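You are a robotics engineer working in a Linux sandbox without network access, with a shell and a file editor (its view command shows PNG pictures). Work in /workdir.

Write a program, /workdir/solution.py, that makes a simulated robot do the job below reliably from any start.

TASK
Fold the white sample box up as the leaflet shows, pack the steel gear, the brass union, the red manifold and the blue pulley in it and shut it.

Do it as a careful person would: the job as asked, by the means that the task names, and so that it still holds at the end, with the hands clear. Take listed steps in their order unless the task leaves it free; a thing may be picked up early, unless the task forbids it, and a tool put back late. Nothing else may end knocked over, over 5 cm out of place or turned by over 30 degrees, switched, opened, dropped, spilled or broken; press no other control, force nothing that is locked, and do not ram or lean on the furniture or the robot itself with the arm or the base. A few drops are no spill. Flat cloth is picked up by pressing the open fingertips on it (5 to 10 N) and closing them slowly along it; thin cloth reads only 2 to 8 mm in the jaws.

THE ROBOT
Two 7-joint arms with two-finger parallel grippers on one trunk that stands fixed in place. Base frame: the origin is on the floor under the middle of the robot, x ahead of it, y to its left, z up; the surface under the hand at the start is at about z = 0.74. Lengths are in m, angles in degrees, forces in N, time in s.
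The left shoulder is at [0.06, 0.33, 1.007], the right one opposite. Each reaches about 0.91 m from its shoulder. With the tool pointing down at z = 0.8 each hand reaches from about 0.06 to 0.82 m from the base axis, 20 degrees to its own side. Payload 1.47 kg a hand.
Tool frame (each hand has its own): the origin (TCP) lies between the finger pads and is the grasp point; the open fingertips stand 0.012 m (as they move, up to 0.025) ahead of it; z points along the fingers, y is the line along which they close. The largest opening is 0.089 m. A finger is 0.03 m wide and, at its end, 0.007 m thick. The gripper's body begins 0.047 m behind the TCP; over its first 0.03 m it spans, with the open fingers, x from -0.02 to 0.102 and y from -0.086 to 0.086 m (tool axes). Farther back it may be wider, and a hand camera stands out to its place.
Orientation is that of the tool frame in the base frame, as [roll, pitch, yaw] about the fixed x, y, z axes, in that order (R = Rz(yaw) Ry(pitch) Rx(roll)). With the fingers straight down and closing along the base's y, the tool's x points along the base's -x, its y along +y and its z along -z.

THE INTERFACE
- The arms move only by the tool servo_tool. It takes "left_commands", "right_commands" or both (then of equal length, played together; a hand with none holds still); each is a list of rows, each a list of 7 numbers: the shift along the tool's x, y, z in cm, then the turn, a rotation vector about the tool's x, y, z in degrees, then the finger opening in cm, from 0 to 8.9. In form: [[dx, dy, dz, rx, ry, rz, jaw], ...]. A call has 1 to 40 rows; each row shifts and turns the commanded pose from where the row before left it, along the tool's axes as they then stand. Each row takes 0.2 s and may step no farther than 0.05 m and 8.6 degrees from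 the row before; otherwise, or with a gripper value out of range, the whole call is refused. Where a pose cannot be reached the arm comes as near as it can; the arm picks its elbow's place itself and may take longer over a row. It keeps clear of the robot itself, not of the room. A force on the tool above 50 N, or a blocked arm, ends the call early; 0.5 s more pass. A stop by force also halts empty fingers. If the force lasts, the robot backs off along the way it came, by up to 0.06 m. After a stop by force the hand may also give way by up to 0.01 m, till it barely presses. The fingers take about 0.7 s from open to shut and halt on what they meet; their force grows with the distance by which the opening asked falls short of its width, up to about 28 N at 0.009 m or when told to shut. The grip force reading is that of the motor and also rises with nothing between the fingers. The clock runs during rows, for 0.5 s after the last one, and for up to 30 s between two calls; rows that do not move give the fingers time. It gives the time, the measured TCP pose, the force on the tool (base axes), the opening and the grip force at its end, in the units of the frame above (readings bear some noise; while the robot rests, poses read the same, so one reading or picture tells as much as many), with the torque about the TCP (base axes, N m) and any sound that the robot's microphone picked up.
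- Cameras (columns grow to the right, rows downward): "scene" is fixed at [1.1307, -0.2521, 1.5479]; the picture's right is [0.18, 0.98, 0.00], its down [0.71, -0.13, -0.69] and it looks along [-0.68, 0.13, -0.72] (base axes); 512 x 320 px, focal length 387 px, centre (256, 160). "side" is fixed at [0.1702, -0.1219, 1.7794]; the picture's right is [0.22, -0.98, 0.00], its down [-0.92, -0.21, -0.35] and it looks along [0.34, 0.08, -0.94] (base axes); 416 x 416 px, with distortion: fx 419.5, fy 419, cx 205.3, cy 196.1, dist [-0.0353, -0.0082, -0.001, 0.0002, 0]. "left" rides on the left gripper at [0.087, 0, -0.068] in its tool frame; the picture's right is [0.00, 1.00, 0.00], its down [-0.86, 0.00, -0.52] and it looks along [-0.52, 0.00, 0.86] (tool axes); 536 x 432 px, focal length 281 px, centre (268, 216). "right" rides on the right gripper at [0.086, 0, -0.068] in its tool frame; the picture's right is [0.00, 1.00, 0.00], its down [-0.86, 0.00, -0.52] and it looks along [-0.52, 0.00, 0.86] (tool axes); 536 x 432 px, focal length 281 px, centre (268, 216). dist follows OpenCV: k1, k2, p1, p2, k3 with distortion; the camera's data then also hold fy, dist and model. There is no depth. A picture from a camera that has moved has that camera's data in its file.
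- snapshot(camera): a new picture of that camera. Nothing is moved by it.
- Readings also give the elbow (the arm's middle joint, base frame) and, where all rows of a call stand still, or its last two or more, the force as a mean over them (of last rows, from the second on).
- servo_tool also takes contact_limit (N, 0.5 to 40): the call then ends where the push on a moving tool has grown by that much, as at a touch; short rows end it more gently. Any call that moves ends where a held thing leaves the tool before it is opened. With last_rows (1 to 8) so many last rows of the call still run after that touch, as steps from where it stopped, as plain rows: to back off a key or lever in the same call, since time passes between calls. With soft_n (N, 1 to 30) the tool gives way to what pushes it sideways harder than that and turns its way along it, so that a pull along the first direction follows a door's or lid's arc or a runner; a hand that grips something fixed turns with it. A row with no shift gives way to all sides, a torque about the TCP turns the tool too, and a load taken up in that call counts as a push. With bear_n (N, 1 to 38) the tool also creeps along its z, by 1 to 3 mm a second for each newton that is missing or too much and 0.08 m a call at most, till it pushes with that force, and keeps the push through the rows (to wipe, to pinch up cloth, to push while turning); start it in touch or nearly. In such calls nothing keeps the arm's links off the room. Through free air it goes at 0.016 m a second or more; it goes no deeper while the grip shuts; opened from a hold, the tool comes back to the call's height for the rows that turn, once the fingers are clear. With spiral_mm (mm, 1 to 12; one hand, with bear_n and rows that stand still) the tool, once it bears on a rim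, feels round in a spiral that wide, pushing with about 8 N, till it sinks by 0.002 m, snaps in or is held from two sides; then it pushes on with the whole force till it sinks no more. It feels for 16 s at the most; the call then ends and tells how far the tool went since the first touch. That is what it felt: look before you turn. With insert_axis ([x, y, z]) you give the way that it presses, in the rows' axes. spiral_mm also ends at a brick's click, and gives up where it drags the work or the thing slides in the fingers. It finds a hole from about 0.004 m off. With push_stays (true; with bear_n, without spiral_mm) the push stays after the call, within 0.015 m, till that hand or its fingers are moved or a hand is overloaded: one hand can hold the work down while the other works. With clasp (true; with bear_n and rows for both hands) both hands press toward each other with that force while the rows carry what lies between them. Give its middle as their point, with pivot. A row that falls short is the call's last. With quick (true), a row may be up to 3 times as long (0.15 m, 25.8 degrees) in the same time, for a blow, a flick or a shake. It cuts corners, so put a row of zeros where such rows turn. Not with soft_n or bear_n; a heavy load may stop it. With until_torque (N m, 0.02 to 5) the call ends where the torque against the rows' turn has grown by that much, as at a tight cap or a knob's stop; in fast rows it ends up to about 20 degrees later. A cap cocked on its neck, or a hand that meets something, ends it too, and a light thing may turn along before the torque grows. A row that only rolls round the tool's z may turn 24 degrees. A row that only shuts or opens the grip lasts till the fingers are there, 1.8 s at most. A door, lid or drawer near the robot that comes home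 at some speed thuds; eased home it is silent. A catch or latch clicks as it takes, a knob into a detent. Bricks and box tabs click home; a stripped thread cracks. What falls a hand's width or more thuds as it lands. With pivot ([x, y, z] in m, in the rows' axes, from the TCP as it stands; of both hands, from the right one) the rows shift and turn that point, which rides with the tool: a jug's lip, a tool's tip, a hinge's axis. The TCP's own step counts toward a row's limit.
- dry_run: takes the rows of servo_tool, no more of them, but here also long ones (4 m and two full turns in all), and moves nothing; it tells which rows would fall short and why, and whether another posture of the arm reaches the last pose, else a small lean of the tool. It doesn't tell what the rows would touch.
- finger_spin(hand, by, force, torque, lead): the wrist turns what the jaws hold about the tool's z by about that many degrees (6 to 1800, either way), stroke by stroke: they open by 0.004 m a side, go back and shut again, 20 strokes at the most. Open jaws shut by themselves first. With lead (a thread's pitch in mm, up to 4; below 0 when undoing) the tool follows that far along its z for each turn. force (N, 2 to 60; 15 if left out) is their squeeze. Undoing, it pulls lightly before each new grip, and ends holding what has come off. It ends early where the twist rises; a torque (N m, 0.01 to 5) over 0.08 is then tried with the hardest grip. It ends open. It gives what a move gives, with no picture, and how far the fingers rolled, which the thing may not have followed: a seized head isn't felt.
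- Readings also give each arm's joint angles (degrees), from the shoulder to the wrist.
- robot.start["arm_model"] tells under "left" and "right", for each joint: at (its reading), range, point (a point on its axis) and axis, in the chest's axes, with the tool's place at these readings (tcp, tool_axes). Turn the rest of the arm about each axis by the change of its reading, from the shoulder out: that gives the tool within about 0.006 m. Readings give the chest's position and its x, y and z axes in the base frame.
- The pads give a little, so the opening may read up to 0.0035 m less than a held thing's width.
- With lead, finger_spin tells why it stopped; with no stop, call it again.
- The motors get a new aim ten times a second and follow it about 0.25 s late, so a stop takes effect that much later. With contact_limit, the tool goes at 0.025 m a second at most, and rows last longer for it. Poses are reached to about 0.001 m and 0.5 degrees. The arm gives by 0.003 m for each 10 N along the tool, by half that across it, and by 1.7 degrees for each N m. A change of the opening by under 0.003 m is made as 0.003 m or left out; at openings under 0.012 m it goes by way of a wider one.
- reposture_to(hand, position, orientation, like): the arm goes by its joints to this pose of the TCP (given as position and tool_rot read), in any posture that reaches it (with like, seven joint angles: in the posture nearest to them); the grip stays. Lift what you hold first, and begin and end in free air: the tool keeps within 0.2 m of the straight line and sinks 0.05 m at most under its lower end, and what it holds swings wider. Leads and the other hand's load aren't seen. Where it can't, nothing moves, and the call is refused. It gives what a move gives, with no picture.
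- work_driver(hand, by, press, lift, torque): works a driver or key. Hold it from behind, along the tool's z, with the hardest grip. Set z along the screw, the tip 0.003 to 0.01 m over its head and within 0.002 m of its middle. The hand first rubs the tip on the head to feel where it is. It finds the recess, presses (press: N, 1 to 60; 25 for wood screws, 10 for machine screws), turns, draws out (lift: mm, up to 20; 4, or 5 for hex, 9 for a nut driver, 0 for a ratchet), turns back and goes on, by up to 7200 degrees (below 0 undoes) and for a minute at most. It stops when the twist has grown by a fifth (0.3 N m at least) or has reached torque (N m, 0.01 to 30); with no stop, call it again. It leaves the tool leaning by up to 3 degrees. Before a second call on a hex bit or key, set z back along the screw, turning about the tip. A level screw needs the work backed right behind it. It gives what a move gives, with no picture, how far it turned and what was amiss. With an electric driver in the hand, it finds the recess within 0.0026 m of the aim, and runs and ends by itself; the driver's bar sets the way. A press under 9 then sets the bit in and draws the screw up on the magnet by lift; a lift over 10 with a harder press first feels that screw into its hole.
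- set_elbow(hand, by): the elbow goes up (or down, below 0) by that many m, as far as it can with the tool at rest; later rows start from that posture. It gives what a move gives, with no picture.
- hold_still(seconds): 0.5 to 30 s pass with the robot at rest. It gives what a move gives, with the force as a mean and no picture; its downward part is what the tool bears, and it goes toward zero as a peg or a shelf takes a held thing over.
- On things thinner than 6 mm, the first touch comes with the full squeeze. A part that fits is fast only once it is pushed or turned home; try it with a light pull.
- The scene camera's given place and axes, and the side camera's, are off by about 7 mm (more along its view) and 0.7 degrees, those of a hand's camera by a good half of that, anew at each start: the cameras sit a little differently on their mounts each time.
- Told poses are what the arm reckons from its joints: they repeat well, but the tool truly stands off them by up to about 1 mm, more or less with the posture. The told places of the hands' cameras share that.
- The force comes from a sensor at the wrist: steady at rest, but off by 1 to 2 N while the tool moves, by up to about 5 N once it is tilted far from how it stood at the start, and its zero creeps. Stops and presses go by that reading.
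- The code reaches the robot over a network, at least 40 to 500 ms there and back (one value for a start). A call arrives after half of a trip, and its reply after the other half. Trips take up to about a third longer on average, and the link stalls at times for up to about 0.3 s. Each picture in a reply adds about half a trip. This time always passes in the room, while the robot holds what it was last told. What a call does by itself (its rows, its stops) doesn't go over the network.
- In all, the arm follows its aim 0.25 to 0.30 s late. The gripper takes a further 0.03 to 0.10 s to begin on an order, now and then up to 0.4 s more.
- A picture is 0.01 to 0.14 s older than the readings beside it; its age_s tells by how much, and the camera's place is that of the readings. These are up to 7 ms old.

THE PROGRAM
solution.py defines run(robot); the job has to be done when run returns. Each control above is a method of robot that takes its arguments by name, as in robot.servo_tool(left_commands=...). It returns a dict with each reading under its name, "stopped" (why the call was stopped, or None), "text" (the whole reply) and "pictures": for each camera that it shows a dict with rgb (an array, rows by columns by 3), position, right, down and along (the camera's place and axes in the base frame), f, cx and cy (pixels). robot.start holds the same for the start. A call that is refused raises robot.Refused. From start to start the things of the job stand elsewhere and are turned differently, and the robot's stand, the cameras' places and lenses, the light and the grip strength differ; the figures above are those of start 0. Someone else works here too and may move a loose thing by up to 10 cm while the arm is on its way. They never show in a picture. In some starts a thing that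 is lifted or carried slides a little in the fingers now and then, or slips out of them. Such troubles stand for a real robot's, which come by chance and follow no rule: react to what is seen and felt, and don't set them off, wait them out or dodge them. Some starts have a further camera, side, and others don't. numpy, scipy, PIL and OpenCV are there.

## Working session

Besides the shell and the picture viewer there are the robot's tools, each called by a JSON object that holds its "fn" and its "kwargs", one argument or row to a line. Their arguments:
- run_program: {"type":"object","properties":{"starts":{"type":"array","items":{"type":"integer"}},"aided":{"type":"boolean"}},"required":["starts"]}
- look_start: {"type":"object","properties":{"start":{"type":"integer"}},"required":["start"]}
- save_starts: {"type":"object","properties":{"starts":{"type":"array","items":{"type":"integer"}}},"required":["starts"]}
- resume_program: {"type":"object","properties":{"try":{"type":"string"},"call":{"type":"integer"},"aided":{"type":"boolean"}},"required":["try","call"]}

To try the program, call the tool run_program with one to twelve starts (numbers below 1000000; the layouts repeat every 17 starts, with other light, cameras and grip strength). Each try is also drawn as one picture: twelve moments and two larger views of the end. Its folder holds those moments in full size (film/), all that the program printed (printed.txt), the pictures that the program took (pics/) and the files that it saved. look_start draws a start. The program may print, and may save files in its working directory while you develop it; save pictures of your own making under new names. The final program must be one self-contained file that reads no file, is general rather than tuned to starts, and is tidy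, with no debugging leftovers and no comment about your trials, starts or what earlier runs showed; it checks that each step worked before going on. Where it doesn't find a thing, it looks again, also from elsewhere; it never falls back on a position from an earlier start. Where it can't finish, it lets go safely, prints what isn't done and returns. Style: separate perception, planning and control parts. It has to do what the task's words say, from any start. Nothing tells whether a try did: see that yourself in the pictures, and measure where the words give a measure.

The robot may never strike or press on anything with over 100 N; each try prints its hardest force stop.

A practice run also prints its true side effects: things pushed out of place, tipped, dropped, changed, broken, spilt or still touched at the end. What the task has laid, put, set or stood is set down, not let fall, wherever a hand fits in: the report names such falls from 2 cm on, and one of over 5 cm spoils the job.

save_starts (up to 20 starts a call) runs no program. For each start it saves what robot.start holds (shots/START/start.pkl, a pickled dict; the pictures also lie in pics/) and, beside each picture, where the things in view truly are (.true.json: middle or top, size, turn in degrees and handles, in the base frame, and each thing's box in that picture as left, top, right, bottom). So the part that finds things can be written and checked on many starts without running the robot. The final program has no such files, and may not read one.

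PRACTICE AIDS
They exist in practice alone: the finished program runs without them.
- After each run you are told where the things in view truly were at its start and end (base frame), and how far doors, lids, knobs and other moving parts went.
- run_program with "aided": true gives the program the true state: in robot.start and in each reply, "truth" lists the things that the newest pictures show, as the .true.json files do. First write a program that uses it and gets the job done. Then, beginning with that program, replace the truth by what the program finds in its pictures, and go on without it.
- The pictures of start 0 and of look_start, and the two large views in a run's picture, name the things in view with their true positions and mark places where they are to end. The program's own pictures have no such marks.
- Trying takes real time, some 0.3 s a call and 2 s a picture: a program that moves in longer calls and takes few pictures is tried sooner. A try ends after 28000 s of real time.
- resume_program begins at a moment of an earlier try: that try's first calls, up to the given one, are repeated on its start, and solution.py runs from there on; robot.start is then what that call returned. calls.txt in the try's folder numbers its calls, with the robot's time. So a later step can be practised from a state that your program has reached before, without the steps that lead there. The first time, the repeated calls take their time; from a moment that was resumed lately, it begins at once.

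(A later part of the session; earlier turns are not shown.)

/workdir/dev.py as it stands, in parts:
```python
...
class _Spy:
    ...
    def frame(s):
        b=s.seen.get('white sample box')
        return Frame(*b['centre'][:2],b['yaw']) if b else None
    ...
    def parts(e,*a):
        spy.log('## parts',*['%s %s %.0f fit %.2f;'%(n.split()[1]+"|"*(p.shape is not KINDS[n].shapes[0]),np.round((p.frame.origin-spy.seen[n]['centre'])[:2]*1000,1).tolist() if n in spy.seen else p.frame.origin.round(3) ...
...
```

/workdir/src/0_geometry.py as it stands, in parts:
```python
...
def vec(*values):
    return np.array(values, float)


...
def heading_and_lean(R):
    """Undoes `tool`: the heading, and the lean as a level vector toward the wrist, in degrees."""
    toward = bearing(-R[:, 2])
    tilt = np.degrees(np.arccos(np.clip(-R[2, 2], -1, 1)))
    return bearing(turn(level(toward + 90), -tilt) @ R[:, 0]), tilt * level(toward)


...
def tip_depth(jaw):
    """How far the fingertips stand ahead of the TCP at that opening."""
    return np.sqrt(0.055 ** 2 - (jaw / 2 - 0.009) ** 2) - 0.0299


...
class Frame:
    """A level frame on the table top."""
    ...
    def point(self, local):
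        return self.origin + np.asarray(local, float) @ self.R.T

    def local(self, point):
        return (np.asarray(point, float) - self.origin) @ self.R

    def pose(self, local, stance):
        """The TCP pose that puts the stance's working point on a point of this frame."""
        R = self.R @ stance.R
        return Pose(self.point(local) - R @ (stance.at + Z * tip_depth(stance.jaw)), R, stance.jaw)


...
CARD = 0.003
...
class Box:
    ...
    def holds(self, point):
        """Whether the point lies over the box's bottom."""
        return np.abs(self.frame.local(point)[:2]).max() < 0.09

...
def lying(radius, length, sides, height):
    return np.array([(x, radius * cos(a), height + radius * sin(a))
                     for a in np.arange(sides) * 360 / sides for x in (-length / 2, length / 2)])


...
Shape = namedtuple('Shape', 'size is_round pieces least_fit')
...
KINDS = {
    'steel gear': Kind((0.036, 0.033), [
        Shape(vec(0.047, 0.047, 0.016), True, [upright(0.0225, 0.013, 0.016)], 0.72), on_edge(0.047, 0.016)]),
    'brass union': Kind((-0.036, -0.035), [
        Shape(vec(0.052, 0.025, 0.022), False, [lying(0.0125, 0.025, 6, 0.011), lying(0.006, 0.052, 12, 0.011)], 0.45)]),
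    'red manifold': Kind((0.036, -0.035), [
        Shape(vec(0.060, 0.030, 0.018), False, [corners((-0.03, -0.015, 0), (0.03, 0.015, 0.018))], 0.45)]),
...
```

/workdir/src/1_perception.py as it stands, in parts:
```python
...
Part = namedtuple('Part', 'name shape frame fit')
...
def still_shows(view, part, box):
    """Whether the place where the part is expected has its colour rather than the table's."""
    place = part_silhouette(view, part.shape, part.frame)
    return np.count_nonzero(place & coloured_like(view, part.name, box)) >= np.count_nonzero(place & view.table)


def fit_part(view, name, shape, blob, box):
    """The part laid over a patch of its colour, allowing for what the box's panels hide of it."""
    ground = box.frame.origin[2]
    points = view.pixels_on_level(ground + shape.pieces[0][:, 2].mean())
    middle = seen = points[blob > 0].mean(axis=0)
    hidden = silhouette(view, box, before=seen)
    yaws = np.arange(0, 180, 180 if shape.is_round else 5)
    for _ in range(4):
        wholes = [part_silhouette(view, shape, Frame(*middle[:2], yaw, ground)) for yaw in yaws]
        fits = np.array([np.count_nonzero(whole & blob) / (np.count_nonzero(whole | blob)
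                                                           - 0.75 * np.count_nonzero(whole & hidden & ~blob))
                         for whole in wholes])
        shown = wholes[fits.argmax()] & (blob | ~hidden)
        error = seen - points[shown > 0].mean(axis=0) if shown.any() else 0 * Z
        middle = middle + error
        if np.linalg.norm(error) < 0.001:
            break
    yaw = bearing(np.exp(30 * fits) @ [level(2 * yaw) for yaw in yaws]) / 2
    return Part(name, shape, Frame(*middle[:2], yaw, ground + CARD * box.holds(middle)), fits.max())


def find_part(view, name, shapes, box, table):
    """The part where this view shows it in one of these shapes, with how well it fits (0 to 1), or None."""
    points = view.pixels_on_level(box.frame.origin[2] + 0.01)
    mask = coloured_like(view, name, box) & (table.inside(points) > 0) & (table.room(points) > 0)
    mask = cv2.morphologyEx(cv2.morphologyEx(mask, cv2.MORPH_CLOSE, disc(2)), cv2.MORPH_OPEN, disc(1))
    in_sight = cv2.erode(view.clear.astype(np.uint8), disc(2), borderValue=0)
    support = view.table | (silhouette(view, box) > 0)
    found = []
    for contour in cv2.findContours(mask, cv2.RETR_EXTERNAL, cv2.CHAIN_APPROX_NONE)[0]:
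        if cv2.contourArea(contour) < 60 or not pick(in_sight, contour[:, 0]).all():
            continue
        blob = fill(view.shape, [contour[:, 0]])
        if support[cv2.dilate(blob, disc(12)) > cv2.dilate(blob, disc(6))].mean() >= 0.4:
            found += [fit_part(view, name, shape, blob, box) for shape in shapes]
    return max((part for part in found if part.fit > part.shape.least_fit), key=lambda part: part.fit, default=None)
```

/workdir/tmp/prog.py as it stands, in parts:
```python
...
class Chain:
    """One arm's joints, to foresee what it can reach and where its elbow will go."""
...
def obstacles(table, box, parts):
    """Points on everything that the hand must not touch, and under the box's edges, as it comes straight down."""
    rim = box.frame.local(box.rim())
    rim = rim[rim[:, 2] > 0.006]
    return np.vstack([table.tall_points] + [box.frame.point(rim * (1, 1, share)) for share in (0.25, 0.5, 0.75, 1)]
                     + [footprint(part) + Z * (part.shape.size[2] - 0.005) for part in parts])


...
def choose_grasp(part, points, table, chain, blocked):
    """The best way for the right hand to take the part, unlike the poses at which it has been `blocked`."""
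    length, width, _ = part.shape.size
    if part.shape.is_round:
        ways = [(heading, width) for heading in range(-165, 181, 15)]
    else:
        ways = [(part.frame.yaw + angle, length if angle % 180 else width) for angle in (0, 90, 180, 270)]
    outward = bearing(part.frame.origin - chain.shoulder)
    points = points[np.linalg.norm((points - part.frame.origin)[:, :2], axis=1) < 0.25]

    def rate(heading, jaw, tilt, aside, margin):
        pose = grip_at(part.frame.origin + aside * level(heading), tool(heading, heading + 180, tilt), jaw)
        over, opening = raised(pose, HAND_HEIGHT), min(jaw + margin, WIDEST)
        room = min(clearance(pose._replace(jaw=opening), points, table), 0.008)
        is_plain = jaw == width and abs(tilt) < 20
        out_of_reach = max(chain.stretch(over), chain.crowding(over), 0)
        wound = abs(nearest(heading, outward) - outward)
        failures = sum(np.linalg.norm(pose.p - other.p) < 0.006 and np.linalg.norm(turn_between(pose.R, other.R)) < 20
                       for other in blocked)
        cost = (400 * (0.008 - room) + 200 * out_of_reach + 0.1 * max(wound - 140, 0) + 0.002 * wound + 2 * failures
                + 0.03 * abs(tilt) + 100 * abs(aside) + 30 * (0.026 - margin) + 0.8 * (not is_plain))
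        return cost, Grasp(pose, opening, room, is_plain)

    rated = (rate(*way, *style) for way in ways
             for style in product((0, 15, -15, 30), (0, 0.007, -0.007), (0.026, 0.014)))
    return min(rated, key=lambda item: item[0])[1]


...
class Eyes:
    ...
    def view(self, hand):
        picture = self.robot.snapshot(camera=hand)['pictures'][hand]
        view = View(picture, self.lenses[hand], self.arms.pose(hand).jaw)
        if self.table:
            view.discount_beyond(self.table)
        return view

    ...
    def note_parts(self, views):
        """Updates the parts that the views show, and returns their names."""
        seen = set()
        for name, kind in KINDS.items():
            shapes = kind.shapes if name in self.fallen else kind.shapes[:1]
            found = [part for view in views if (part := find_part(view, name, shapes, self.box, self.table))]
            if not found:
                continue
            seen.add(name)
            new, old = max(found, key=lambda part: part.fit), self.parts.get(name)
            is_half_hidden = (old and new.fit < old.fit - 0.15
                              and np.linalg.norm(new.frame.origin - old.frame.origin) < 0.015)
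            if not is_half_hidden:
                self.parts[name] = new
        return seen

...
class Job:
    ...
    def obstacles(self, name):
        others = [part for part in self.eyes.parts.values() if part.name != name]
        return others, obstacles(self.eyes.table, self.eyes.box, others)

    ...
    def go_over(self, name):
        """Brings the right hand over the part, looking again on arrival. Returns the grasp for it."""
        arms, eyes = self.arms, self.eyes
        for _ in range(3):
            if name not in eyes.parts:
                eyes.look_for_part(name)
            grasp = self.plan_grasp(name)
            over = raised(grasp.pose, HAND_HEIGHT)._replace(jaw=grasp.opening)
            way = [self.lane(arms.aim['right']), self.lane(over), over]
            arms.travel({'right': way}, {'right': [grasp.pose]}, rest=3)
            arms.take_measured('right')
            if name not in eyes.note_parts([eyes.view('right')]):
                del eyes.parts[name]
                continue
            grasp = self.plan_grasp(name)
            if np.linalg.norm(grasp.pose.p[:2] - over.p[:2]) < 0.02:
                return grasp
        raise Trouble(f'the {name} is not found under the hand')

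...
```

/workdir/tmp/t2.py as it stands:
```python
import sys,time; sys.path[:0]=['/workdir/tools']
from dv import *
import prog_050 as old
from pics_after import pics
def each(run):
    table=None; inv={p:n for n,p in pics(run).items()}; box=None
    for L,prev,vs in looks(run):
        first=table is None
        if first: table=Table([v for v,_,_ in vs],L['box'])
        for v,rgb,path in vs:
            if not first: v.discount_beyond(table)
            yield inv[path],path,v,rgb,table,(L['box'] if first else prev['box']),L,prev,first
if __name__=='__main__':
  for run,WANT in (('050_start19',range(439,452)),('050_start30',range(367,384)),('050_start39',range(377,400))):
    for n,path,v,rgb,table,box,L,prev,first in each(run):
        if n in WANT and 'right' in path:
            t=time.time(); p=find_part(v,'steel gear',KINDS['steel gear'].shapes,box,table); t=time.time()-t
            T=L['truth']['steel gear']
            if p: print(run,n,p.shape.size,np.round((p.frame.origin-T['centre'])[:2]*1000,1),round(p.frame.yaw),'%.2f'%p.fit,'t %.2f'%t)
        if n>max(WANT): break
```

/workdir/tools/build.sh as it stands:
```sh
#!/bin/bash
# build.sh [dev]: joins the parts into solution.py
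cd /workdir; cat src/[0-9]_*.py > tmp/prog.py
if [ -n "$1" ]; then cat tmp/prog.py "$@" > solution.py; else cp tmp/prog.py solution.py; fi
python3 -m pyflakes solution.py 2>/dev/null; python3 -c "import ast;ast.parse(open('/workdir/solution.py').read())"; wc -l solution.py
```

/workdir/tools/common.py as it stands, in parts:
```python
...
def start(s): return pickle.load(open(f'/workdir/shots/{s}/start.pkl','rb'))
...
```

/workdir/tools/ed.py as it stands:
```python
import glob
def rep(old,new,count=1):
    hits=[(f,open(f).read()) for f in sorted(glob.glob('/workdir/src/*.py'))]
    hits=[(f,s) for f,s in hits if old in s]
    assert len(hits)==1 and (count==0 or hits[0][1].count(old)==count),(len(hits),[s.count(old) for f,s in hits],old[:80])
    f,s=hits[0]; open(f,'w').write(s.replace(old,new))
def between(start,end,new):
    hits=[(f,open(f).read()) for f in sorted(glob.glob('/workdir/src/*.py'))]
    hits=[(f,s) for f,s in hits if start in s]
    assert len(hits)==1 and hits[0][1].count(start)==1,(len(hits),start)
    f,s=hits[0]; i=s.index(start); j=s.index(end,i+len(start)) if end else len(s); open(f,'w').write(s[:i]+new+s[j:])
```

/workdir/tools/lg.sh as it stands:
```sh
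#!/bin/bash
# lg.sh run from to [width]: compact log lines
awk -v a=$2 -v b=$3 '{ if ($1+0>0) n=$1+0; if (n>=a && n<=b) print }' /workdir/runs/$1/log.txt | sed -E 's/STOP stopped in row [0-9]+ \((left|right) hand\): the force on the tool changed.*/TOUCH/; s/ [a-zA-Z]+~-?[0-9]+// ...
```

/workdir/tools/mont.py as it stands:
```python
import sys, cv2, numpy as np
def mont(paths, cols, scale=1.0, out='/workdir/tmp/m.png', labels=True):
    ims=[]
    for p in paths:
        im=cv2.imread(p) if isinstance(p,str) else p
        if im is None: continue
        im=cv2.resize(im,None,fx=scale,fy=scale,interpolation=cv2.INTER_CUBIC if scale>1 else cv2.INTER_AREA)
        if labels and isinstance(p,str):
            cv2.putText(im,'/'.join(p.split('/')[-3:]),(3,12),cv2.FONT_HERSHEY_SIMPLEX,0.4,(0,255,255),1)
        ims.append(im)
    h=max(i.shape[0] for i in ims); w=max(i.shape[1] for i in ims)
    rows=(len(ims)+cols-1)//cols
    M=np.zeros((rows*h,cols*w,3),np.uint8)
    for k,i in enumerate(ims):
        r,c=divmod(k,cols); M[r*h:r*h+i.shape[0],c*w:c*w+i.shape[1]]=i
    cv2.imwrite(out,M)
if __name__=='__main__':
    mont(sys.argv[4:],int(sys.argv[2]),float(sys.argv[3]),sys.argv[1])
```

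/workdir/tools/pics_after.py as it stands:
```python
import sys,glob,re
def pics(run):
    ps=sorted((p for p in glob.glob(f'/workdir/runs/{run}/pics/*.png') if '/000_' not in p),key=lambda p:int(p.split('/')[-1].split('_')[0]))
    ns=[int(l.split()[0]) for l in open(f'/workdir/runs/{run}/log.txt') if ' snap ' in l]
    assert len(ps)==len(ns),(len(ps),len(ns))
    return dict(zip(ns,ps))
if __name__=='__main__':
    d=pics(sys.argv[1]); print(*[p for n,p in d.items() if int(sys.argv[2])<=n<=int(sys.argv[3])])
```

View /workdir/tmp/m.png

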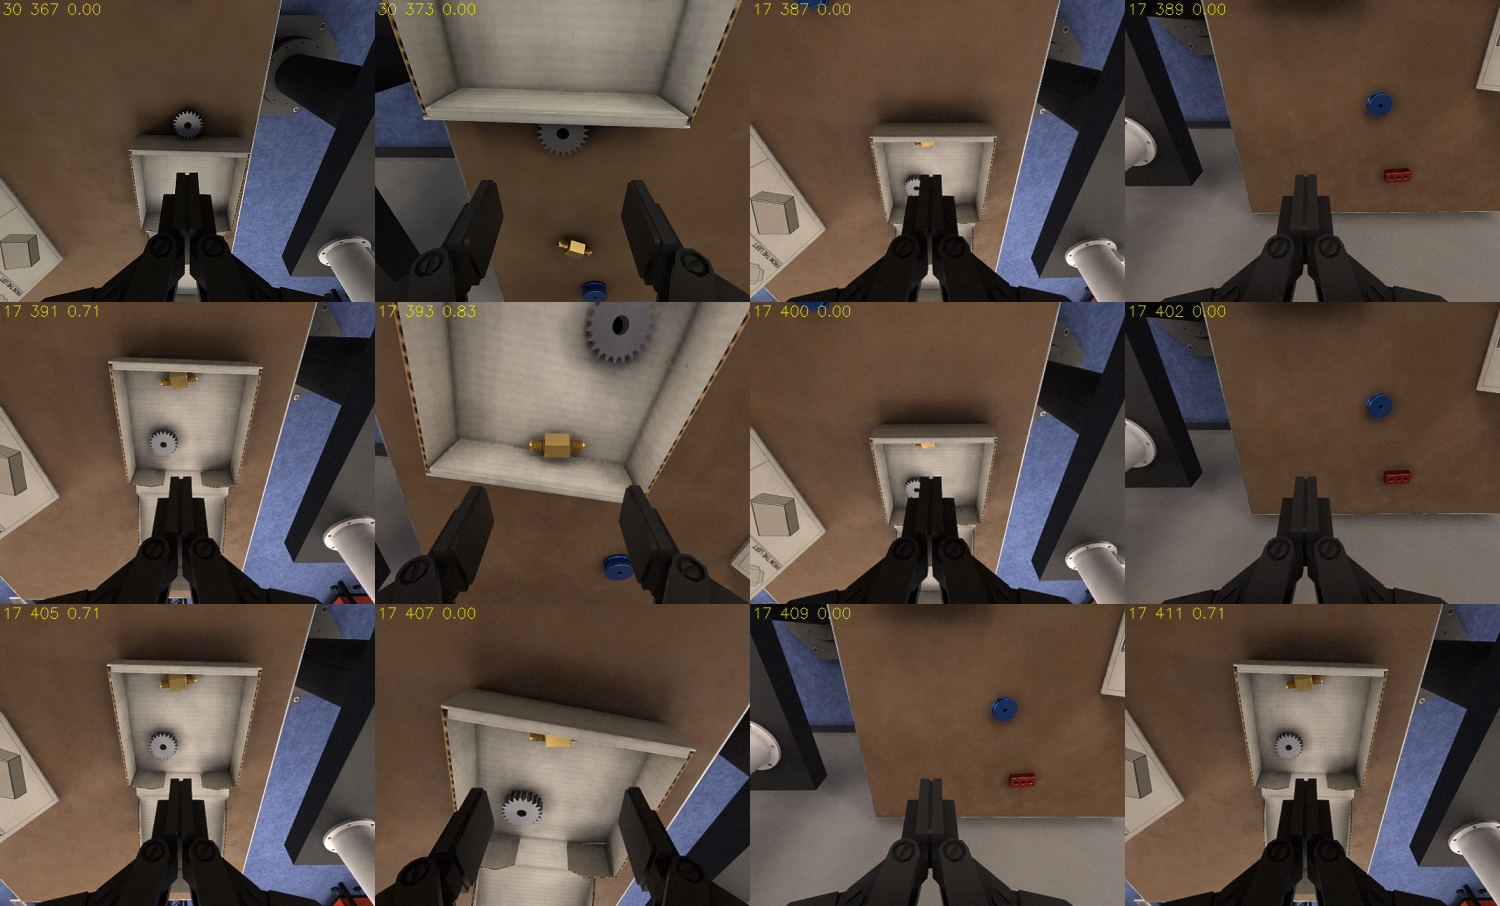

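```bash
cd /workdir && cat > tmp/e18.py <<'E'
from ed import *
rep("""            found += [fit_part(view, name, shape, blob, box) for shape in shapes]
    return max((part for part in found if part.fit > part.shape.least_fit), key=lambda part: part.fit, default=None)
""","""            found.append(best_fitting(fit_part(view, name, shape, blob, box) for shape in shapes))
    return best_fitting(part for part in found if part.fit > part.shape.least_fit)
""")
rep("def fit_part(view,","def best_fitting(parts):\n    return max(parts, key=lambda part: part.fit, default=None)\n\n\ndef fit_part(view,")
rep("new, old = max(found, key=lambda part: part.fit), self.parts.get(name)","new, old = best_fitting(found), self.parts.get(name)")
rep("""            if name not in eyes.note_parts([eyes.view('right')]):
                del eyes.parts[name]
""","""            view = eyes.view('right')
            if name not in eyes.note_parts([view]) and not still_shows(view, eyes.parts[name], eyes.box):
                del eyes.parts[name]
""")
rep("""        ways = [(heading, width) for heading in range(-165, 181, 15)]
    else:
        ways = [(part.frame.yaw + angle, length if angle % 180 else width) for angle in (0, 90, 180, 270)]
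""","""        ways = [(heading, 0, width) for heading in range(-165, 181, 15)]
    else:
        ways = [(part.frame.yaw + angle + skew, skew, length if angle % 180 else width)
                for angle in (0, 90, 180, 270) for skew in (0, 10, -10)]
""")
rep("def rate(heading, jaw, tilt, aside, margin):","def rate(heading, skew, jaw, tilt, aside, margin):")
rep("+ 0.03 * abs(tilt) + 100 * abs(aside) +","+ 0.03 * (abs(tilt) + abs(skew)) + 100 * abs(aside) +")
rep("(0, 0.007, -0.007), (0.026, 0.014)))","(0, 0.006, -0.006, 0.011, -0.011), (0.026, 0.014)))")
rep("""        Shape(vec(0.052, 0.025, 0.022), False, [lying(0.0125, 0.025, 6, 0.011), lying(0.006, 0.052, 12, 0.011)], 0.45)]),""",
"""        Shape(vec(0.052, 0.025, 0.022), False,
              [lying(0.0125, 0.025, 6, 0.011), lying(0.006, 0.052, 12, 0.011)], 0.45)]),""")
E
tools/py tmp/e18.py && tools/build.sh && awk 'length>120{print FILENAME": "FNR}' src/*.py; cat > tmp/t5.py <<'E'
import sys; sys.path[:0]=['/workdir/tools','/workdir/tmp']
from t2 import *
run='050_start17'
for n,path,v,rgb,table,box,L,prev,first in each(run):
    if n>=391: break
st=start(0); ch=Chain('right',st['arm_model']['right'],np.array(st['chest position']))
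pts=obstacles(table,box,[])
for name,k,x,y,yaw in [('brass union',0,.008,-.072,8),('brass union',0,.008,-.075,0),('brass union',0,.008,-.066,25),('brass union',0,.0,-.112,0),('red manifold',0,0,-.072,3),('red manifold',0,0,-.115,3),('red manifold',0,0,-.125,30),('steel gear',0,0,-.064,0),('steel gear',0,0,-.122,0),('steel gear',1,0,-.072,0),('steel gear',1,0,-.079,0),('steel gear',1,0,-.108,0),('steel gear',1,0,-.123,0),('blue pulley',1,0,-.2,40),('blue pulley',0,0,-.25,0),('red manifold',0,0,-.25,30)]:
    P=box.frame.point((x,y,0)); part=Part(name,KINDS[name].shapes[k],Frame(P[0],P[1],box.frame.yaw+yaw,.74+CARD*box.holds(P)),1)
    t=time.time(); g=choose_grasp(part,pts,table,ch,[]); t=time.time()-t; h,lean=heading_and_lean(g.pose.R)
    print(name,k,y,yaw,'head %.0f lean %.0f open %.0f room %.1f plain %d'%(h-box.frame.yaw,np.linalg.norm(lean),g.opening*1000,g.room*1000,g.is_plain),'tip',box.frame.local(g.pose.p+g.pose.R[:,2]*tip_depth(g.pose.jaw))*1000,'t %.1f'%t)
E
tools/py tmp/t5.py
```

```text
2050 solution.py
brass union 0 -0.072 8 head 88 lean 0 open 78 room 8.0 plain 0 tip [  8.38 -61.01   7.  ] t 0.8
brass union 0 -0.075 0 head 90 lean 0 open 78 room 8.0 plain 0 tip [  8. -64.   7.] t 0.8
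brass union 0 -0.066 25 head 105 lean 15 open 66 room 6.3 plain 0 tip [  6.49 -60.37  10.88] t 0.8
brass union 0 -0.112 0 head 90 lean 0 open 78 room 8.0 plain 0 tip [   0. -123.    4.] t 0.7
red manifold 0 -0.072 3 head 93 lean 0 open 86 room 8.0 plain 0 tip [ -0.58 -61.02   7.  ] t 0.9
red manifold 0 -0.115 3 head 93 lean 0 open 86 room 8.0 plain 0 tip [   0.58 -125.98    4.  ] t 0.7
red manifold 0 -0.125 30 head 110 lean 15 open 86 room 5.2 plain 0 tip [   1.99 -130.47    7.88] t 0.7
steel gear 0 -0.064 0 head 92 lean 0 open 73 room 7.9 plain 1 tip [ -0. -64.   7.] t 1.7
steel gear 0 -0.122 0 head 92 lean 0 open 73 room 7.6 plain 1 tip [   0. -122.    4.] t 1.3
steel gear 1 -0.072 0 head 90 lean 0 open 73 room 7.8 plain 0 tip [  0. -66.   7.] t 0.9
steel gear 1 -0.079 0 head 90 lean 0 open 73 room 5.8 plain 0 tip [  0. -68.   7.] t 0.8
steel gear 1 -0.108 0 head 90 lean 0 open 73 room 6.5 plain 0 tip [  -0. -119.    4.] t 0.7
steel gear 1 -0.123 0 head 90 lean 0 open 73 room 8.0 plain 0 tip [   0. -123.    4.] t 0.7
blue pulley 1 -0.2 40 head 40 lean 0 open 44 room 8.0 plain 1 tip [  -0. -200.    4.] t 0.6
blue pulley 0 -0.25 0 head 17 lean 0 open 71 room 8.0 plain 1 tip [   0. -250.    4.] t 1.0
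red manifold 0 -0.25 30 head 30 lean 0 open 56 room 8.0 plain 1 tip [   0. -250.    4.] t 0.5
```

```bash
cd /workdir && tools/build.sh dev.py dev_fault.py
```

```text
2159 solution.py
```

{"fn": "run_program", "kwargs": {
  "starts": [19,30,39,17],
  "aided": true
}}

```text
start 19: the program ran to its end; ended at 1457 s after 661 calls; force stops 0; side effects: none; picture: runs/051_start19/film.png
truly, at the start (base frame, m): white sample box middle [0.628, -0.023, 0.741], turned 11.0 degrees; steel gear middle [0.832, -0.216, 0.748], turned 59.0 degrees; white sample box inside top [0.628, -0.021, 0.743], turned 11.0 degrees; brass union middle [0.507, -0.219, 0.751], turned -157.0 degrees; red manifold middle [0.563, -0.315, 0.749], turned -76.0 degrees; blue pulley middle [0.715, -0.303, 0.749], turned -44.0 degrees; white sample box left back ear middle [0.491, 0.075, 0.741], turned to 0.0 degrees (shut 90.0, open 0.0); white sample box left side middle [0.513, -0.045, 0.741], turned to 0.0 degrees (shut 90.0, open 0.0); white sample box left front ear middle [0.536, -0.165, 0.741], turned to -0.0 degrees (shut 90.0, open 0.0); white sample box left lid wing middle [0.478, 0.196, 0.741], turned to 0.0 degrees (shut 90.0, open 0.0); white sample box back wall middle [0.606, 0.097, 0.741], turned to -0.0 degrees (shut 90.0, open 0.0); white sample box inner wall middle [0.661, -0.2, 0.741], turned to 0.0 degrees (shut 90.0, open 0.0); white sample box wall top middle [0.656, -0.172, 0.741], turned to -0.0 degrees (shut 90.0, open 0.0); white sample box front wall middle [0.651, -0.143, 0.741], turned to -0.0 degrees (shut 90.0, open 0.0); white sample box lid middle [0.584, 0.212, 0.741], turned to 0.0 degrees (shut 90.0, open 0.0)
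truly, at the end (base frame, m): white sample box middle [0.508, -0.01, 0.741], turned 0.0 degrees; steel gear middle [0.527, 0.024, 0.766], turned 0.0 degrees; white sample box inside top [0.508, -0.009, 0.743], turned 0.0 degrees; brass union middle [0.471, -0.043, 0.754], turned -174.0 degrees; red manifold middle [0.545, -0.045, 0.752], turned 0.0 degrees; blue pulley middle [0.472, 0.022, 0.765], turned 0.0 degrees; white sample box wall top middle [0.509, -0.104, 0.793], turned to 81.5 degrees (shut 90.0, open 0.0); white sample box front wall middle [0.509, -0.107, 0.767], turned to 89.5 degrees (shut 90.0, open 0.0); white sample box inner wall middle [0.509, -0.1, 0.768], turned to 97.7 degrees (shut 90.0, open 0.0); white sample box lid flap middle [0.509, -0.096, 0.768], turned to 88.2 degrees (shut 90.0, open 0.0); white sample box left front ear middle [0.446, -0.104, 0.767], turned to 89.6 degrees (shut 90.0, open 0.0); white sample box right front ear middle [0.571, -0.103, 0.767], turned to 89.6 degrees (shut 90.0, open 0.0); white sample box lid middle [0.508, -0.004, 0.791], turned to 91.8 degrees (shut 90.0, open 0.0); white sample box left lid wing middle [0.423, -0.008, 0.771], turned to 95.9 degrees (shut 90.0, open 0.0); white sample box right lid wing middle [0.593, -0.007, 0.771], turned to 96.6 degrees (shut 90.0, open 0.0); white sample box left side middle [0.417, -0.011, 0.767], turned to 90.0 degrees (shut 90.0, open 0.0)
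truly, parts that move: white sample box left back ear turns from 90 (shut) to 0 (open) degrees: 0 at the start, -68.1 to 159.5 on the way, 89.6 at the end; white sample box left side turns from 90 (shut) to 0 (open) degrees: 0 at the start, 0 to 157.6 on the way, 90 at the end; white sample box left front ear turns from 90 (shut) to 0 (open) degrees: -0 at the start, -68.2 to 170.4 on the way, 89.6 at the end; white sample box left lid wing turns from 90 (shut) to 0 (open) degrees: 0 at the start, 0 to 160.5 on the way, 95.9 at the end; white sample box back wall turns from 90 (shut) to 0 (open) degrees: -0 at the start, -0.1 to 90.5 on the way, 89.1 at the end; white sample box inner wall turns from 90 (shut) to 0 (open) degrees: 0 at the start, 0 to 108.9 on the way, 97.7 at the end; white sample box wall top turns from 90 (shut) to 0 (open) degrees: -0 at the start, -0 to 98 on the way, 81.5 at the end; white sample box front wall turns from 90 (shut) to 0 (open) degrees: -0 at the start, -0 to 90.5 on the way, 89.5 at the end
folding the far side: the pad slid off the edge of the far side
folding the far wing: the pad slid off the edge of the far wing
INJECT steel gear -0.078
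steel gear: injected slip
INJECT brass union -0.085
brass union: injected slip
INJECT red manifold -0.083
red manifold: injected slip
INJECT blue pulley -0.08
blue pulley: injected slip
The box is folded, packed and shut.
t 1456 calls 661 real 1876 NBE~90 NS=90 NFE=90 NW=96 BW~89 IW=98 WT=82 FW=90 L=92 F=88 fW=97 fFE=90 fS~89 fBE~82

start 30: the program ran to its end; ended at 1586 s after 713 calls; force stops 0; side effects: none; picture: runs/051_start30/film.png
truly, at the start (base frame, m): white sample box middle [0.518, 0.129, 0.741], turned 15.0 degrees; steel gear middle [0.532, -0.147, 0.748], turned 149.0 degrees; white sample box inside top [0.518, 0.131, 0.743], turned 15.0 degrees; brass union middle [0.486, -0.221, 0.751], turned -26.0 degrees; red manifold middle [0.803, -0.149, 0.749], turned 103.0 degrees; blue pulley middle [0.527, -0.361, 0.749], turned -170.0 degrees; white sample box left side middle [0.405, 0.099, 0.741], turned to 0.0 degrees (shut 90.0, open 0.0); white sample box left back ear middle [0.374, 0.216, 0.741], turned to 0.0 degrees (shut 90.0, open 0.0); white sample box back wall middle [0.487, 0.247, 0.741], turned to 0.0 degrees (shut 90.0, open 0.0); white sample box left front ear middle [0.437, -0.02, 0.741], turned to -0.0 degrees (shut 90.0, open 0.0); white sample box front wall middle [0.55, 0.011, 0.741], turned to -0.0 degrees (shut 90.0, open 0.0); white sample box right side middle [0.632, 0.159, 0.741], turned to 0.0 degrees (shut 90.0, open 0.0); white sample box left lid wing middle [0.352, 0.336, 0.741], turned to 0.0 degrees (shut 90.0, open 0.0); white sample box right back ear middle [0.6, 0.277, 0.741], turned to 0.0 degrees (shut 90.0, open 0.0); white sample box lid middle [0.456, 0.36, 0.741], turned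 to 0.0 degrees (shut 90.0, open 0.0); white sample box wall top middle [0.558, -0.017, 0.741], turned to 0.0 degrees (shut 90.0, open 0.0)
truly, at the end (base frame, m): white sample box middle [0.471, 0.068, 0.741], turned 0.0 degrees; steel gear middle [0.509, 0.1, 0.751], turned -162.0 degrees; white sample box inside top [0.471, 0.069, 0.743], turned 0.0 degrees; brass union middle [0.435, 0.032, 0.754], turned -178.0 degrees; red manifold middle [0.475, -0.009, 0.758], turned 178.0 degrees; blue pulley middle [0.519, 0.038, 0.752], turned 30.0 degrees; white sample box wall top middle [0.471, -0.026, 0.793], turned to 82.0 degrees (shut 90.0, open 0.0); white sample box lid flap middle [0.471, -0.017, 0.795], turned to 91.1 degrees (shut 90.0, open 0.0); white sample box front wall middle [0.471, -0.029, 0.767], turned to 89.5 degrees (shut 90.0, open 0.0); white sample box inner wall middle [0.471, -0.022, 0.768], turned to 97.1 degrees (shut 90.0, open 0.0); white sample box left front ear middle [0.408, -0.025, 0.767], turned to 89.6 degrees (shut 90.0, open 0.0); white sample box right front ear middle [0.533, -0.026, 0.768], turned to 89.6 degrees (shut 90.0, open 0.0); white sample box lid middle [0.471, 0.076, 0.804], turned to 85.7 degrees (shut 90.0, open 0.0); white sample box left lid wing middle [0.386, 0.071, 0.785], turned to 95.2 degrees (shut 90.0, open 0.0); white sample box right lid wing middle [0.556, 0.07, 0.785], turned to 94.7 degrees (shut 90.0, open 0.0); white sample box left side middle [0.379, 0.068, 0.767], turned to 89.2 degrees (shut 90.0, open 0.0)
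truly, parts that move: white sample box left side turns from 90 (shut) to 0 (open) degrees: 0 at the start, 0 to 157.6 on the way, 89.2 at the end; white sample box left back ear turns from 90 (shut) to 0 (open) degrees: 0 at the start, -68.2 to 159.8 on the way, 83.7 at the end; white sample box back wall turns from 90 (shut) to 0 (open) degrees: 0 at the start, -0.1 to 90.5 on the way, 86.9 at the end; white sample box left front ear turns from 90 (shut) to 0 (open) degrees: -0 at the start, -68.3 to 163.5 on the way, 89.6 at the end; white sample box front wall turns from 90 (shut) to 0 (open) degrees: -0 at the start, -0 to 90.5 on the way, 89.5 at the end; white sample box right side turns from 90 (shut) to 0 (open) degrees: 0 at the start, 0 to 158.8 on the way, 88.9 at the end; white sample box left lid wing turns from 90 (shut) to 0 (open) degrees: 0 at the start, 0 to 159.6 on the way, 95.2 at the end; white sample box right back ear turns from 90 (shut) to 0 (open) degrees: 0 at the start, -72 to 157.8 on the way, 82.6 at the end
INJECT steel gear -0.092
steel gear: injected slip
INJECT brass union -0.092
brass union: injected slip
INJECT red manifold -0.092
red manifold: injected slip
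red manifold: the fingers met something beside it
red manifold: it is no longer under the hand
red manifold: it is no longer under the hand
red manifold: it is no longer under the hand
red manifold: it is no longer under the hand
red manifold: it is no longer under the hand
red manifold: it is no longer under the hand
red manifold: it is no longer under the hand
packing the parts: the red manifold does not get into the box
INJECT blue pulley -0.092
blue pulley: injected slip
Stopped: the lid has sprung open. Not done: shutting the lid.
t 1585 calls 713 real 1906 NS=89 NBE~84 BW~87 NFE=90 FW=90 fS~89 NW=95 fBE~83 L=86 WT=82 fW=95 IW=97 F=91 fFE=90

start 39: the program ran to its end; ended at 1232 s after 556 calls; force stops 0; side effects: none; picture: runs/051_start39/film.png
truly, at the start (base frame, m): white sample box middle [0.559, 0.054, 0.741], turned -26.0 degrees; steel gear middle [0.712, -0.144, 0.748], turned 33.0 degrees; white sample box inside top [0.559, 0.055, 0.743], turned -26.0 degrees; brass union middle [0.513, -0.238, 0.751], turned 50.0 degrees; red manifold middle [0.594, -0.3, 0.749], turned 147.0 degrees; blue pulley middle [0.404, -0.247, 0.749], turned 106.0 degrees; white sample box left side middle [0.453, 0.105, 0.741], turned to 0.0 degrees (shut 90.0, open 0.0); white sample box left back ear middle [0.507, 0.215, 0.741], turned to 0.0 degrees (shut 90.0, open 0.0); white sample box left front ear middle [0.4, -0.005, 0.741], turned to 0.0 degrees (shut 90.0, open 0.0); white sample box back wall middle [0.612, 0.164, 0.741], turned to 0.0 degrees (shut 90.0, open 0.0); white sample box front wall middle [0.505, -0.056, 0.741], turned to 0.0 degrees (shut 90.0, open 0.0); white sample box wall top middle [0.493, -0.082,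 0.741], turned to 0.0 degrees (shut 90.0, open 0.0); white sample box left lid wing middle [0.569, 0.319, 0.741], turned to 0.0 degrees (shut 90.0, open 0.0); white sample box inner wall middle [0.48, -0.108, 0.741], turned to 0.0 degrees (shut 90.0, open 0.0); white sample box right side middle [0.664, 0.003, 0.741], turned to 0.0 degrees (shut 90.0, open 0.0); white sample box lid middle [0.664, 0.269, 0.741], turned to -0.0 degrees (shut 90.0, open 0.0)
truly, at the end (base frame, m): white sample box middle [0.472, 0.044, 0.741], turned -1.0 degrees; steel gear middle [0.51, 0.075, 0.751], turned -59.0 degrees; white sample box inside top [0.472, 0.046, 0.743], turned -1.0 degrees; brass union middle [0.433, 0.009, 0.754], turned -171.0 degrees; red manifold middle [0.509, 0.009, 0.752], turned 179.0 degrees; blue pulley middle [0.432, 0.081, 0.765], turned -2.0 degrees; white sample box wall top middle [0.47, -0.05, 0.793], turned to 82.4 degrees (shut 90.0, open 0.0); white sample box front wall middle [0.47, -0.053, 0.767], turned to 89.5 degrees (shut 90.0, open 0.0); white sample box inner wall middle [0.47, -0.046, 0.768], turned to 96.8 degrees (shut 90.0, open 0.0); white sample box lid flap middle [0.47, -0.042, 0.765], turned to 87.7 degrees (shut 90.0, open 0.0); white sample box right front ear middle [0.532, -0.051, 0.767], turned to 89.6 degrees (shut 90.0, open 0.0); white sample box left front ear middle [0.408, -0.048, 0.767], turned to 89.6 degrees (shut 90.0, open 0.0); white sample box lid middle [0.472, 0.049, 0.789], turned to 92.4 degrees (shut 90.0, open 0.0); white sample box right lid wing middle [0.557, 0.045, 0.769], turned to 96.5 degrees (shut 90.0, open 0.0); white sample box left lid wing middle [0.387, 0.048, 0.769], turned to 95.8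 degrees (shut 90.0, open 0.0); white sample box right side middle [0.564, 0.042, 0.767], turned to 89.4 degrees (shut 90.0, open 0.0)
truly, parts that move: white sample box left side turns from 90 (shut) to 0 (open) degrees: 0 at the start, 0 to 157 on the way, 90 at the end; white sample box left back ear turns from 90 (shut) to 0 (open) degrees: 0 at the start, -66.2 to 160.5 on the way, 89.6 at the end; white sample box left front ear turns from 90 (shut) to 0 (open) degrees: 0 at the start, -66.2 to 167.2 on the way, 89.6 at the end; white sample box back wall turns from 90 (shut) to 0 (open) degrees: 0 at the start, -0.1 to 90.5 on the way, 89.6 at the end; white sample box front wall turns from 90 (shut) to 0 (open) degrees: 0 at the start, 0 to 90.5 on the way, 89.5 at the end; white sample box wall top turns from 90 (shut) to 0 (open) degrees: 0 at the start, 0 to 97.8 on the way, 82.4 at the end; white sample box left lid wing turns from 90 (shut) to 0 (open) degrees: 0 at the start, 0 to 160.5 on the way, 95.8 at the end; white sample box inner wall turns from 90 (shut) to 0 (open) degrees: 0 at the start, 0 to 108.3 on the way, 96.8 at the end
steel gear: the part slipped out of the fingers
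INJECT steel gear -0.115
steel gear: injected slip
INJECT brass union -0.112
brass union: injected slip
INJECT red manifold -0.115
red manifold: the part slipped out of the fingers
INJECT blue pulley -0.055
blue pulley: injected slip
blue pulley: the fingers met something beside it
The box is folded, packed and shut.
t 1231 calls 556 real 1483 NS~90 NBE~90 NFE=90 BW~90 FW=90 WT=82 NW=96 IW=97 fS=89 L=92 fFE=90 F=88 fW=96 fBE~90

start 17: the program ran to its end; ended at 1143 s after 557 calls; force stops 0; side effects: sample gear was dropped, not set down; steel gear was let fall 5 cm into its place; blue pulley was let fall 4 cm into its place; picture: runs/051_start17/film.png
truly, at the start (base frame, m): white sample box middle [0.447, 0.0, 0.741], turned -10.0 degrees; steel gear middle [0.616, -0.354, 0.748], turned -10.0 degrees; white sample box inside top [0.447, 0.002, 0.743], turned -10.0 degrees; brass union middle [0.467, -0.336, 0.751], turned -12.0 degrees; red manifold middle [0.684, -0.426, 0.749], turned 4.0 degrees; blue pulley middle [0.608, -0.245, 0.749], turned -15.0 degrees; white sample box left side middle [0.331, 0.02, 0.741], turned to 0.0 degrees (shut 90.0, open 0.0); white sample box left back ear middle [0.352, 0.14, 0.741], turned to 0.0 degrees (shut 90.0, open 0.0); white sample box back wall middle [0.467, 0.121, 0.741], turned to -0.0 degrees (shut 90.0, open 0.0); white sample box inner wall middle [0.416, -0.177, 0.741], turned to -0.0 degrees (shut 90.0, open 0.0); white sample box left front ear middle [0.311, -0.1, 0.741], turned to -0.0 degrees (shut 90.0, open 0.0); white sample box front wall middle [0.426, -0.12, 0.741], turned to -0.0 degrees (shut 90.0, open 0.0); white sample box right side middle [0.562,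 -0.02, 0.741], turned to 0.0 degrees (shut 90.0, open 0.0); white sample box wall top middle [0.421, -0.149, 0.741], turned to -0.0 degrees (shut 90.0, open 0.0); white sample box right back ear middle [0.583, 0.1, 0.741], turned to 0.0 degrees (shut 90.0, open 0.0); white sample box left lid wing middle [0.382, 0.258, 0.741], turned to 0.0 degrees (shut 90.0, open 0.0)
truly, at the end (base frame, m): white sample box middle [0.47, 0.033, 0.741], turned -1.0 degrees; steel gear middle [0.453, -0.005, 0.766], turned -6.0 degrees; white sample box inside top [0.47, 0.034, 0.743], turned -1.0 degrees; brass union middle [0.51, 0.066, 0.754], turned -1.0 degrees; red manifold middle [0.435, 0.068, 0.752], turned -1.0 degrees; blue pulley middle [0.502, -0.005, 0.752], turned 1.0 degrees; white sample box wall top middle [0.468, -0.061, 0.793], turned to 81.2 degrees (shut 90.0, open 0.0); white sample box front wall middle [0.468, -0.064, 0.767], turned to 89.5 degrees (shut 90.0, open 0.0); white sample box inner wall middle [0.468, -0.057, 0.768], turned to 97.9 degrees (shut 90.0, open 0.0); white sample box lid flap middle [0.468, -0.053, 0.768], turned to 88.8 degrees (shut 90.0, open 0.0); white sample box right front ear middle [0.531, -0.062, 0.767], turned to 89.6 degrees (shut 90.0, open 0.0); white sample box left front ear middle [0.406, -0.059, 0.767], turned to 89.6 degrees (shut 90.0, open 0.0); white sample box lid middle [0.47, 0.038, 0.791], turned to 91.4 degrees (shut 90.0, open 0.0); white sample box right lid wing middle [0.555, 0.033, 0.771], turned to 97.2 degrees (shut 90.0, open 0.0); white sample box left lid wing middle [0.385, 0.037, 0.771], turned to 95.9 degrees (shut 90.0, open 0.0); white sample box right side middle [0.562, 0.031, 0.767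], turned to 89.3 degrees (shut 90.0, open 0.0)
truly, parts that move: white sample box left side turns from 90 (shut) to 0 (open) degrees: 0 at the start, 0 to 157.6 on the way, 89.3 at the end; white sample box left back ear turns from 90 (shut) to 0 (open) degrees: 0 at the start, -68.2 to 160 on the way, 89.6 at the end; white sample box back wall turns from 90 (shut) to 0 (open) degrees: -0 at the start, -0 to 90.5 on the way, 89.7 at the end; white sample box inner wall turns from 90 (shut) to 0 (open) degrees: -0 at the start, -0 to 109.1 on the way, 97.9 at the end; white sample box left front ear turns from 90 (shut) to 0 (open) degrees: -0 at the start, -68.2 to 162.3 on the way, 89.6 at the end; white sample box front wall turns from 90 (shut) to 0 (open) degrees: -0 at the start, -0 to 90.5 on the way, 89.5 at the end; white sample box right side turns from 90 (shut) to 0 (open) degrees: 0 at the start, 0 to 158.7 on the way, 89.3 at the end; white sample box wall top turns from 90 (shut) to 0 (open) degrees: -0 at the start, -0 to 98.1 on the way, 81.2 at the end
folding the far side: the pad slid off the edge of the far side
INJECT steel gear -0.066
steel gear: injected slip
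packing the parts: the steel gear is not to be seen
INJECT brass union -0.075
brass union: injected slip
INJECT red manifold -0.072
red manifold: injected slip
INJECT blue pulley -0.066
blue pulley: injected slip
The box is folded, packed and shut.
t 1142 calls 557 real 1389 NS~89 NBE~90 BW~90 IW=98 NFE=90 FW=90 fS=89 WT=81 fBE~90 NW=96 F=89 L=91 fFE=90 fW=97
```

```bash
cd /workdir && n=$(awk '/INJECT red/{f=1} f&&$1+0>0{print $1; exit}' runs/051_start30/log.txt); echo $n; tools/lg.sh 051_start30 $((n+3)) $((n+32)) 100 | grep -v "agreement\|## look" | sed -E 's/(gear|union|pulley)\|? \[[^;]*;//g' | head -40; tools/py tools/mont.py tmp/m.png 4 0.7 $(python3 tools/pics_after.py 051_start30 $((n+8)) $((n+36)) | tr ' ' '\n' | grep right | head -12)
```

```text
453
456 962 withdraw<withdraw  |r [0.6 -92.1 130.6] F[0.7 -0.5 1.2] w50 | 469 64 0.0 NS=89 NFE=90 FW=90 
457 967 travel<views_from  |l [0.3 323.0 217.5] F[0.3 0.4 0.5] w0 |r [0.3 -143.6 217.1] F[0.7 -0.5 1
460 976 travel<views_from  |r [-0.2 -271.1 297.9] F[0.7 -0.2 1.3] w0 | 469 64 0.0 NBE=84 BW=17 FW=90
## parts   
462 984 travel<views_from  |r [-0.2 -42.9 218.3] F[0.7 -0.7 1.1] w0 | 469 64 0.0 NS=89 NFE=90 FW=90 
## parts    
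464 992 travel<go_over  |r [4.5 -77.0 100.1] F[0.4 -0.2 1.0] w86 | 469 64 0.0 NS=89 NBE=84 NFE=90 FW
## parts    
466 996 travel<go_over  |r [-1.7 -140.5 96.2] F[0.7 -0.2 0.9] w86 | 469 64 0.0 NS=89 NFE=90 FW=90 fS
## parts    
468 998 swing_elbow<travel  |r [-1.4 -140.8 96.4] F[0.8 -0.4 1.0] w86 | 469 64 0.0 NS=89 NFE=90 FW=9
469 999 travel<pick_up  |r [0.4 -122.2 96.4] F[0.7 -0.5 0.9] w86 | 469 64 0.0 NS=89 NFE=90 FW=90 fS=
470 1002 reach_down<pick_up  |r [0.1 -122.0 39.9] F[0.6 -0.5 1.1] w86 | 469 64 0.0 NS=89 NFE=90 FW=9
   bare 0.00 coloured 0.58 red manifold
472 1005 reach_down<pick_up  |r [0.4 -121.9 12.6] F[0.7 -0.7 1.7] w86 | 469 64 0.0 NS=89 NFE=90 FW=9
## red manifold: the fingers met something beside it
473 1006 grip<release  |r [0.3 -121.9 13.7] F[0.6 -0.7 1.3] w89 | 469 64 0.0 NS=89 NFE=90 FW=90 fS=8
474 1008 withdraw<withdraw  |r [-0.5 -121.9 130.4] F[0.5 -0.6 0.9] w89 | 469 64 0.0 NS=89 NFE=90 FW=
475 1015 travel<views_from  |l [0.5 322.9 217.5] F[0.0 0.3 0.4] w0 |r [0.4 -143.5 216.9] F[0.8 -0.2 
478 1017 swing_elbow<travel  |r [0.4 -143.5 216.9] F[0.8 -0.3 1.2] w0 | 469 64 0.0 NFE=90 FW=90 fS=8
479 1024 travel<views_from  |r [0.0 -270.5 297.8] F[0.6 -0.3 1.2] w0 | 469 64 0.0 NBE=84 BW=17 FW=90
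## parts   
481 1026 swing_elbow<travel  |r [0.0 -270.0 298.2] F[0.6 -0.6 1.0] w0 | 469 64 0.0 NBE=84 BW=17 FW=9
482 1034 travel<views_from  |r [0.0 -42.9 217.6] F[0.7 -0.3 1.2] w0 | 469 64 0.0 NS=89 NFE=90 FW=90 
## parts   
484 1042 travel<go_over  |r [4.2 -78.0 98.9] F[0.4 -0.2 0.9] w86 | 469 64 0.0 NS=89 NBE=84 NFE=90 FW
## parts    
```

View /workdir/tmp/m.png

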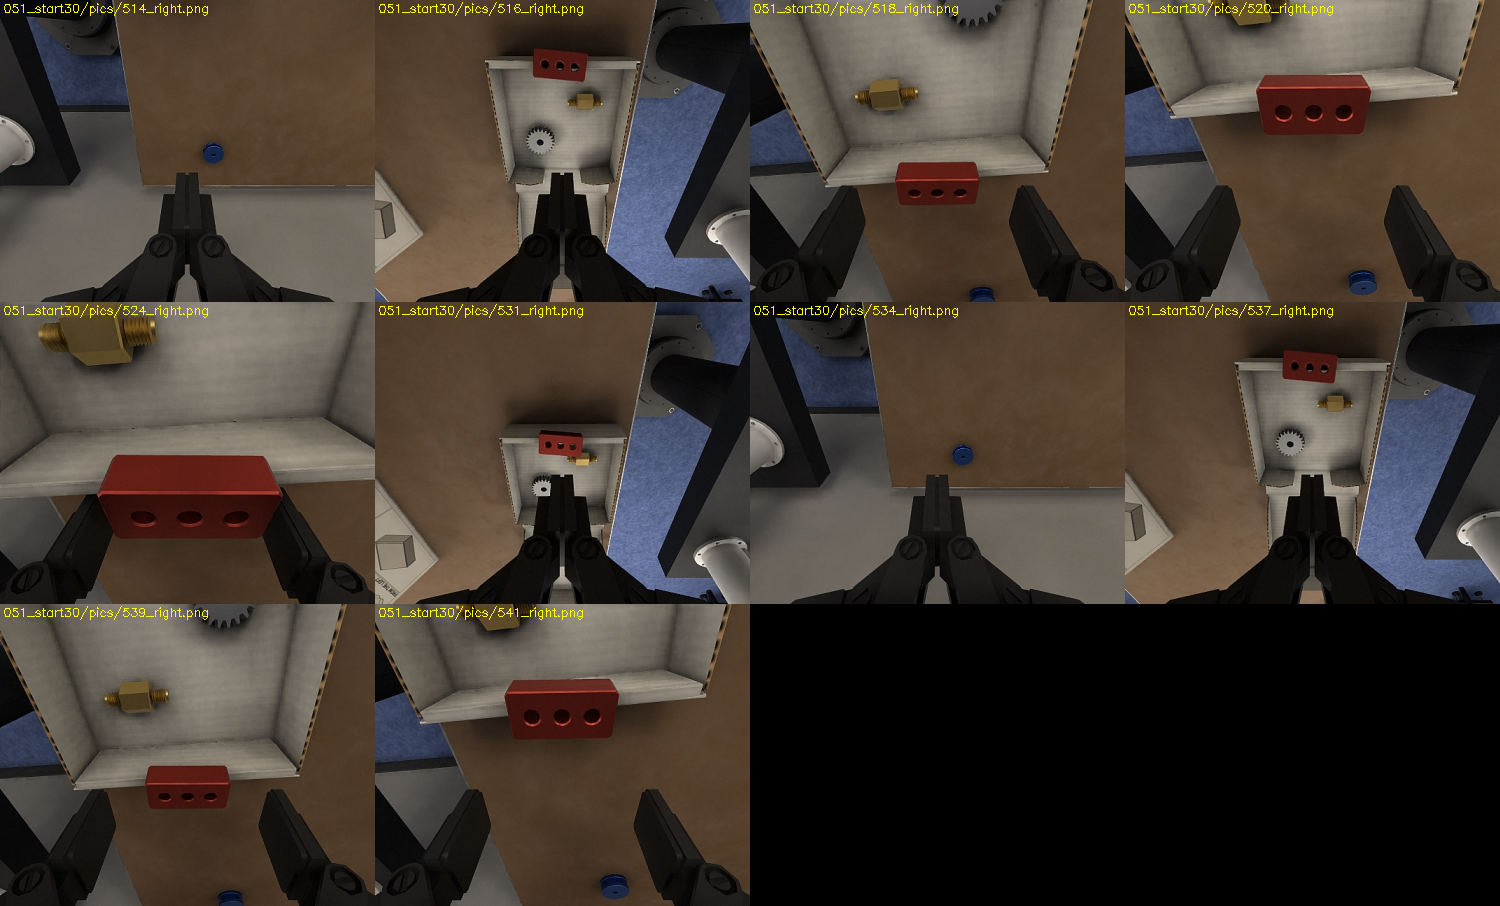

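```bash
cd /workdir && tools/build.sh && grep -c "truth\|INJECT\|_dev" solution.py
```

```text
2050 solution.py
0
```

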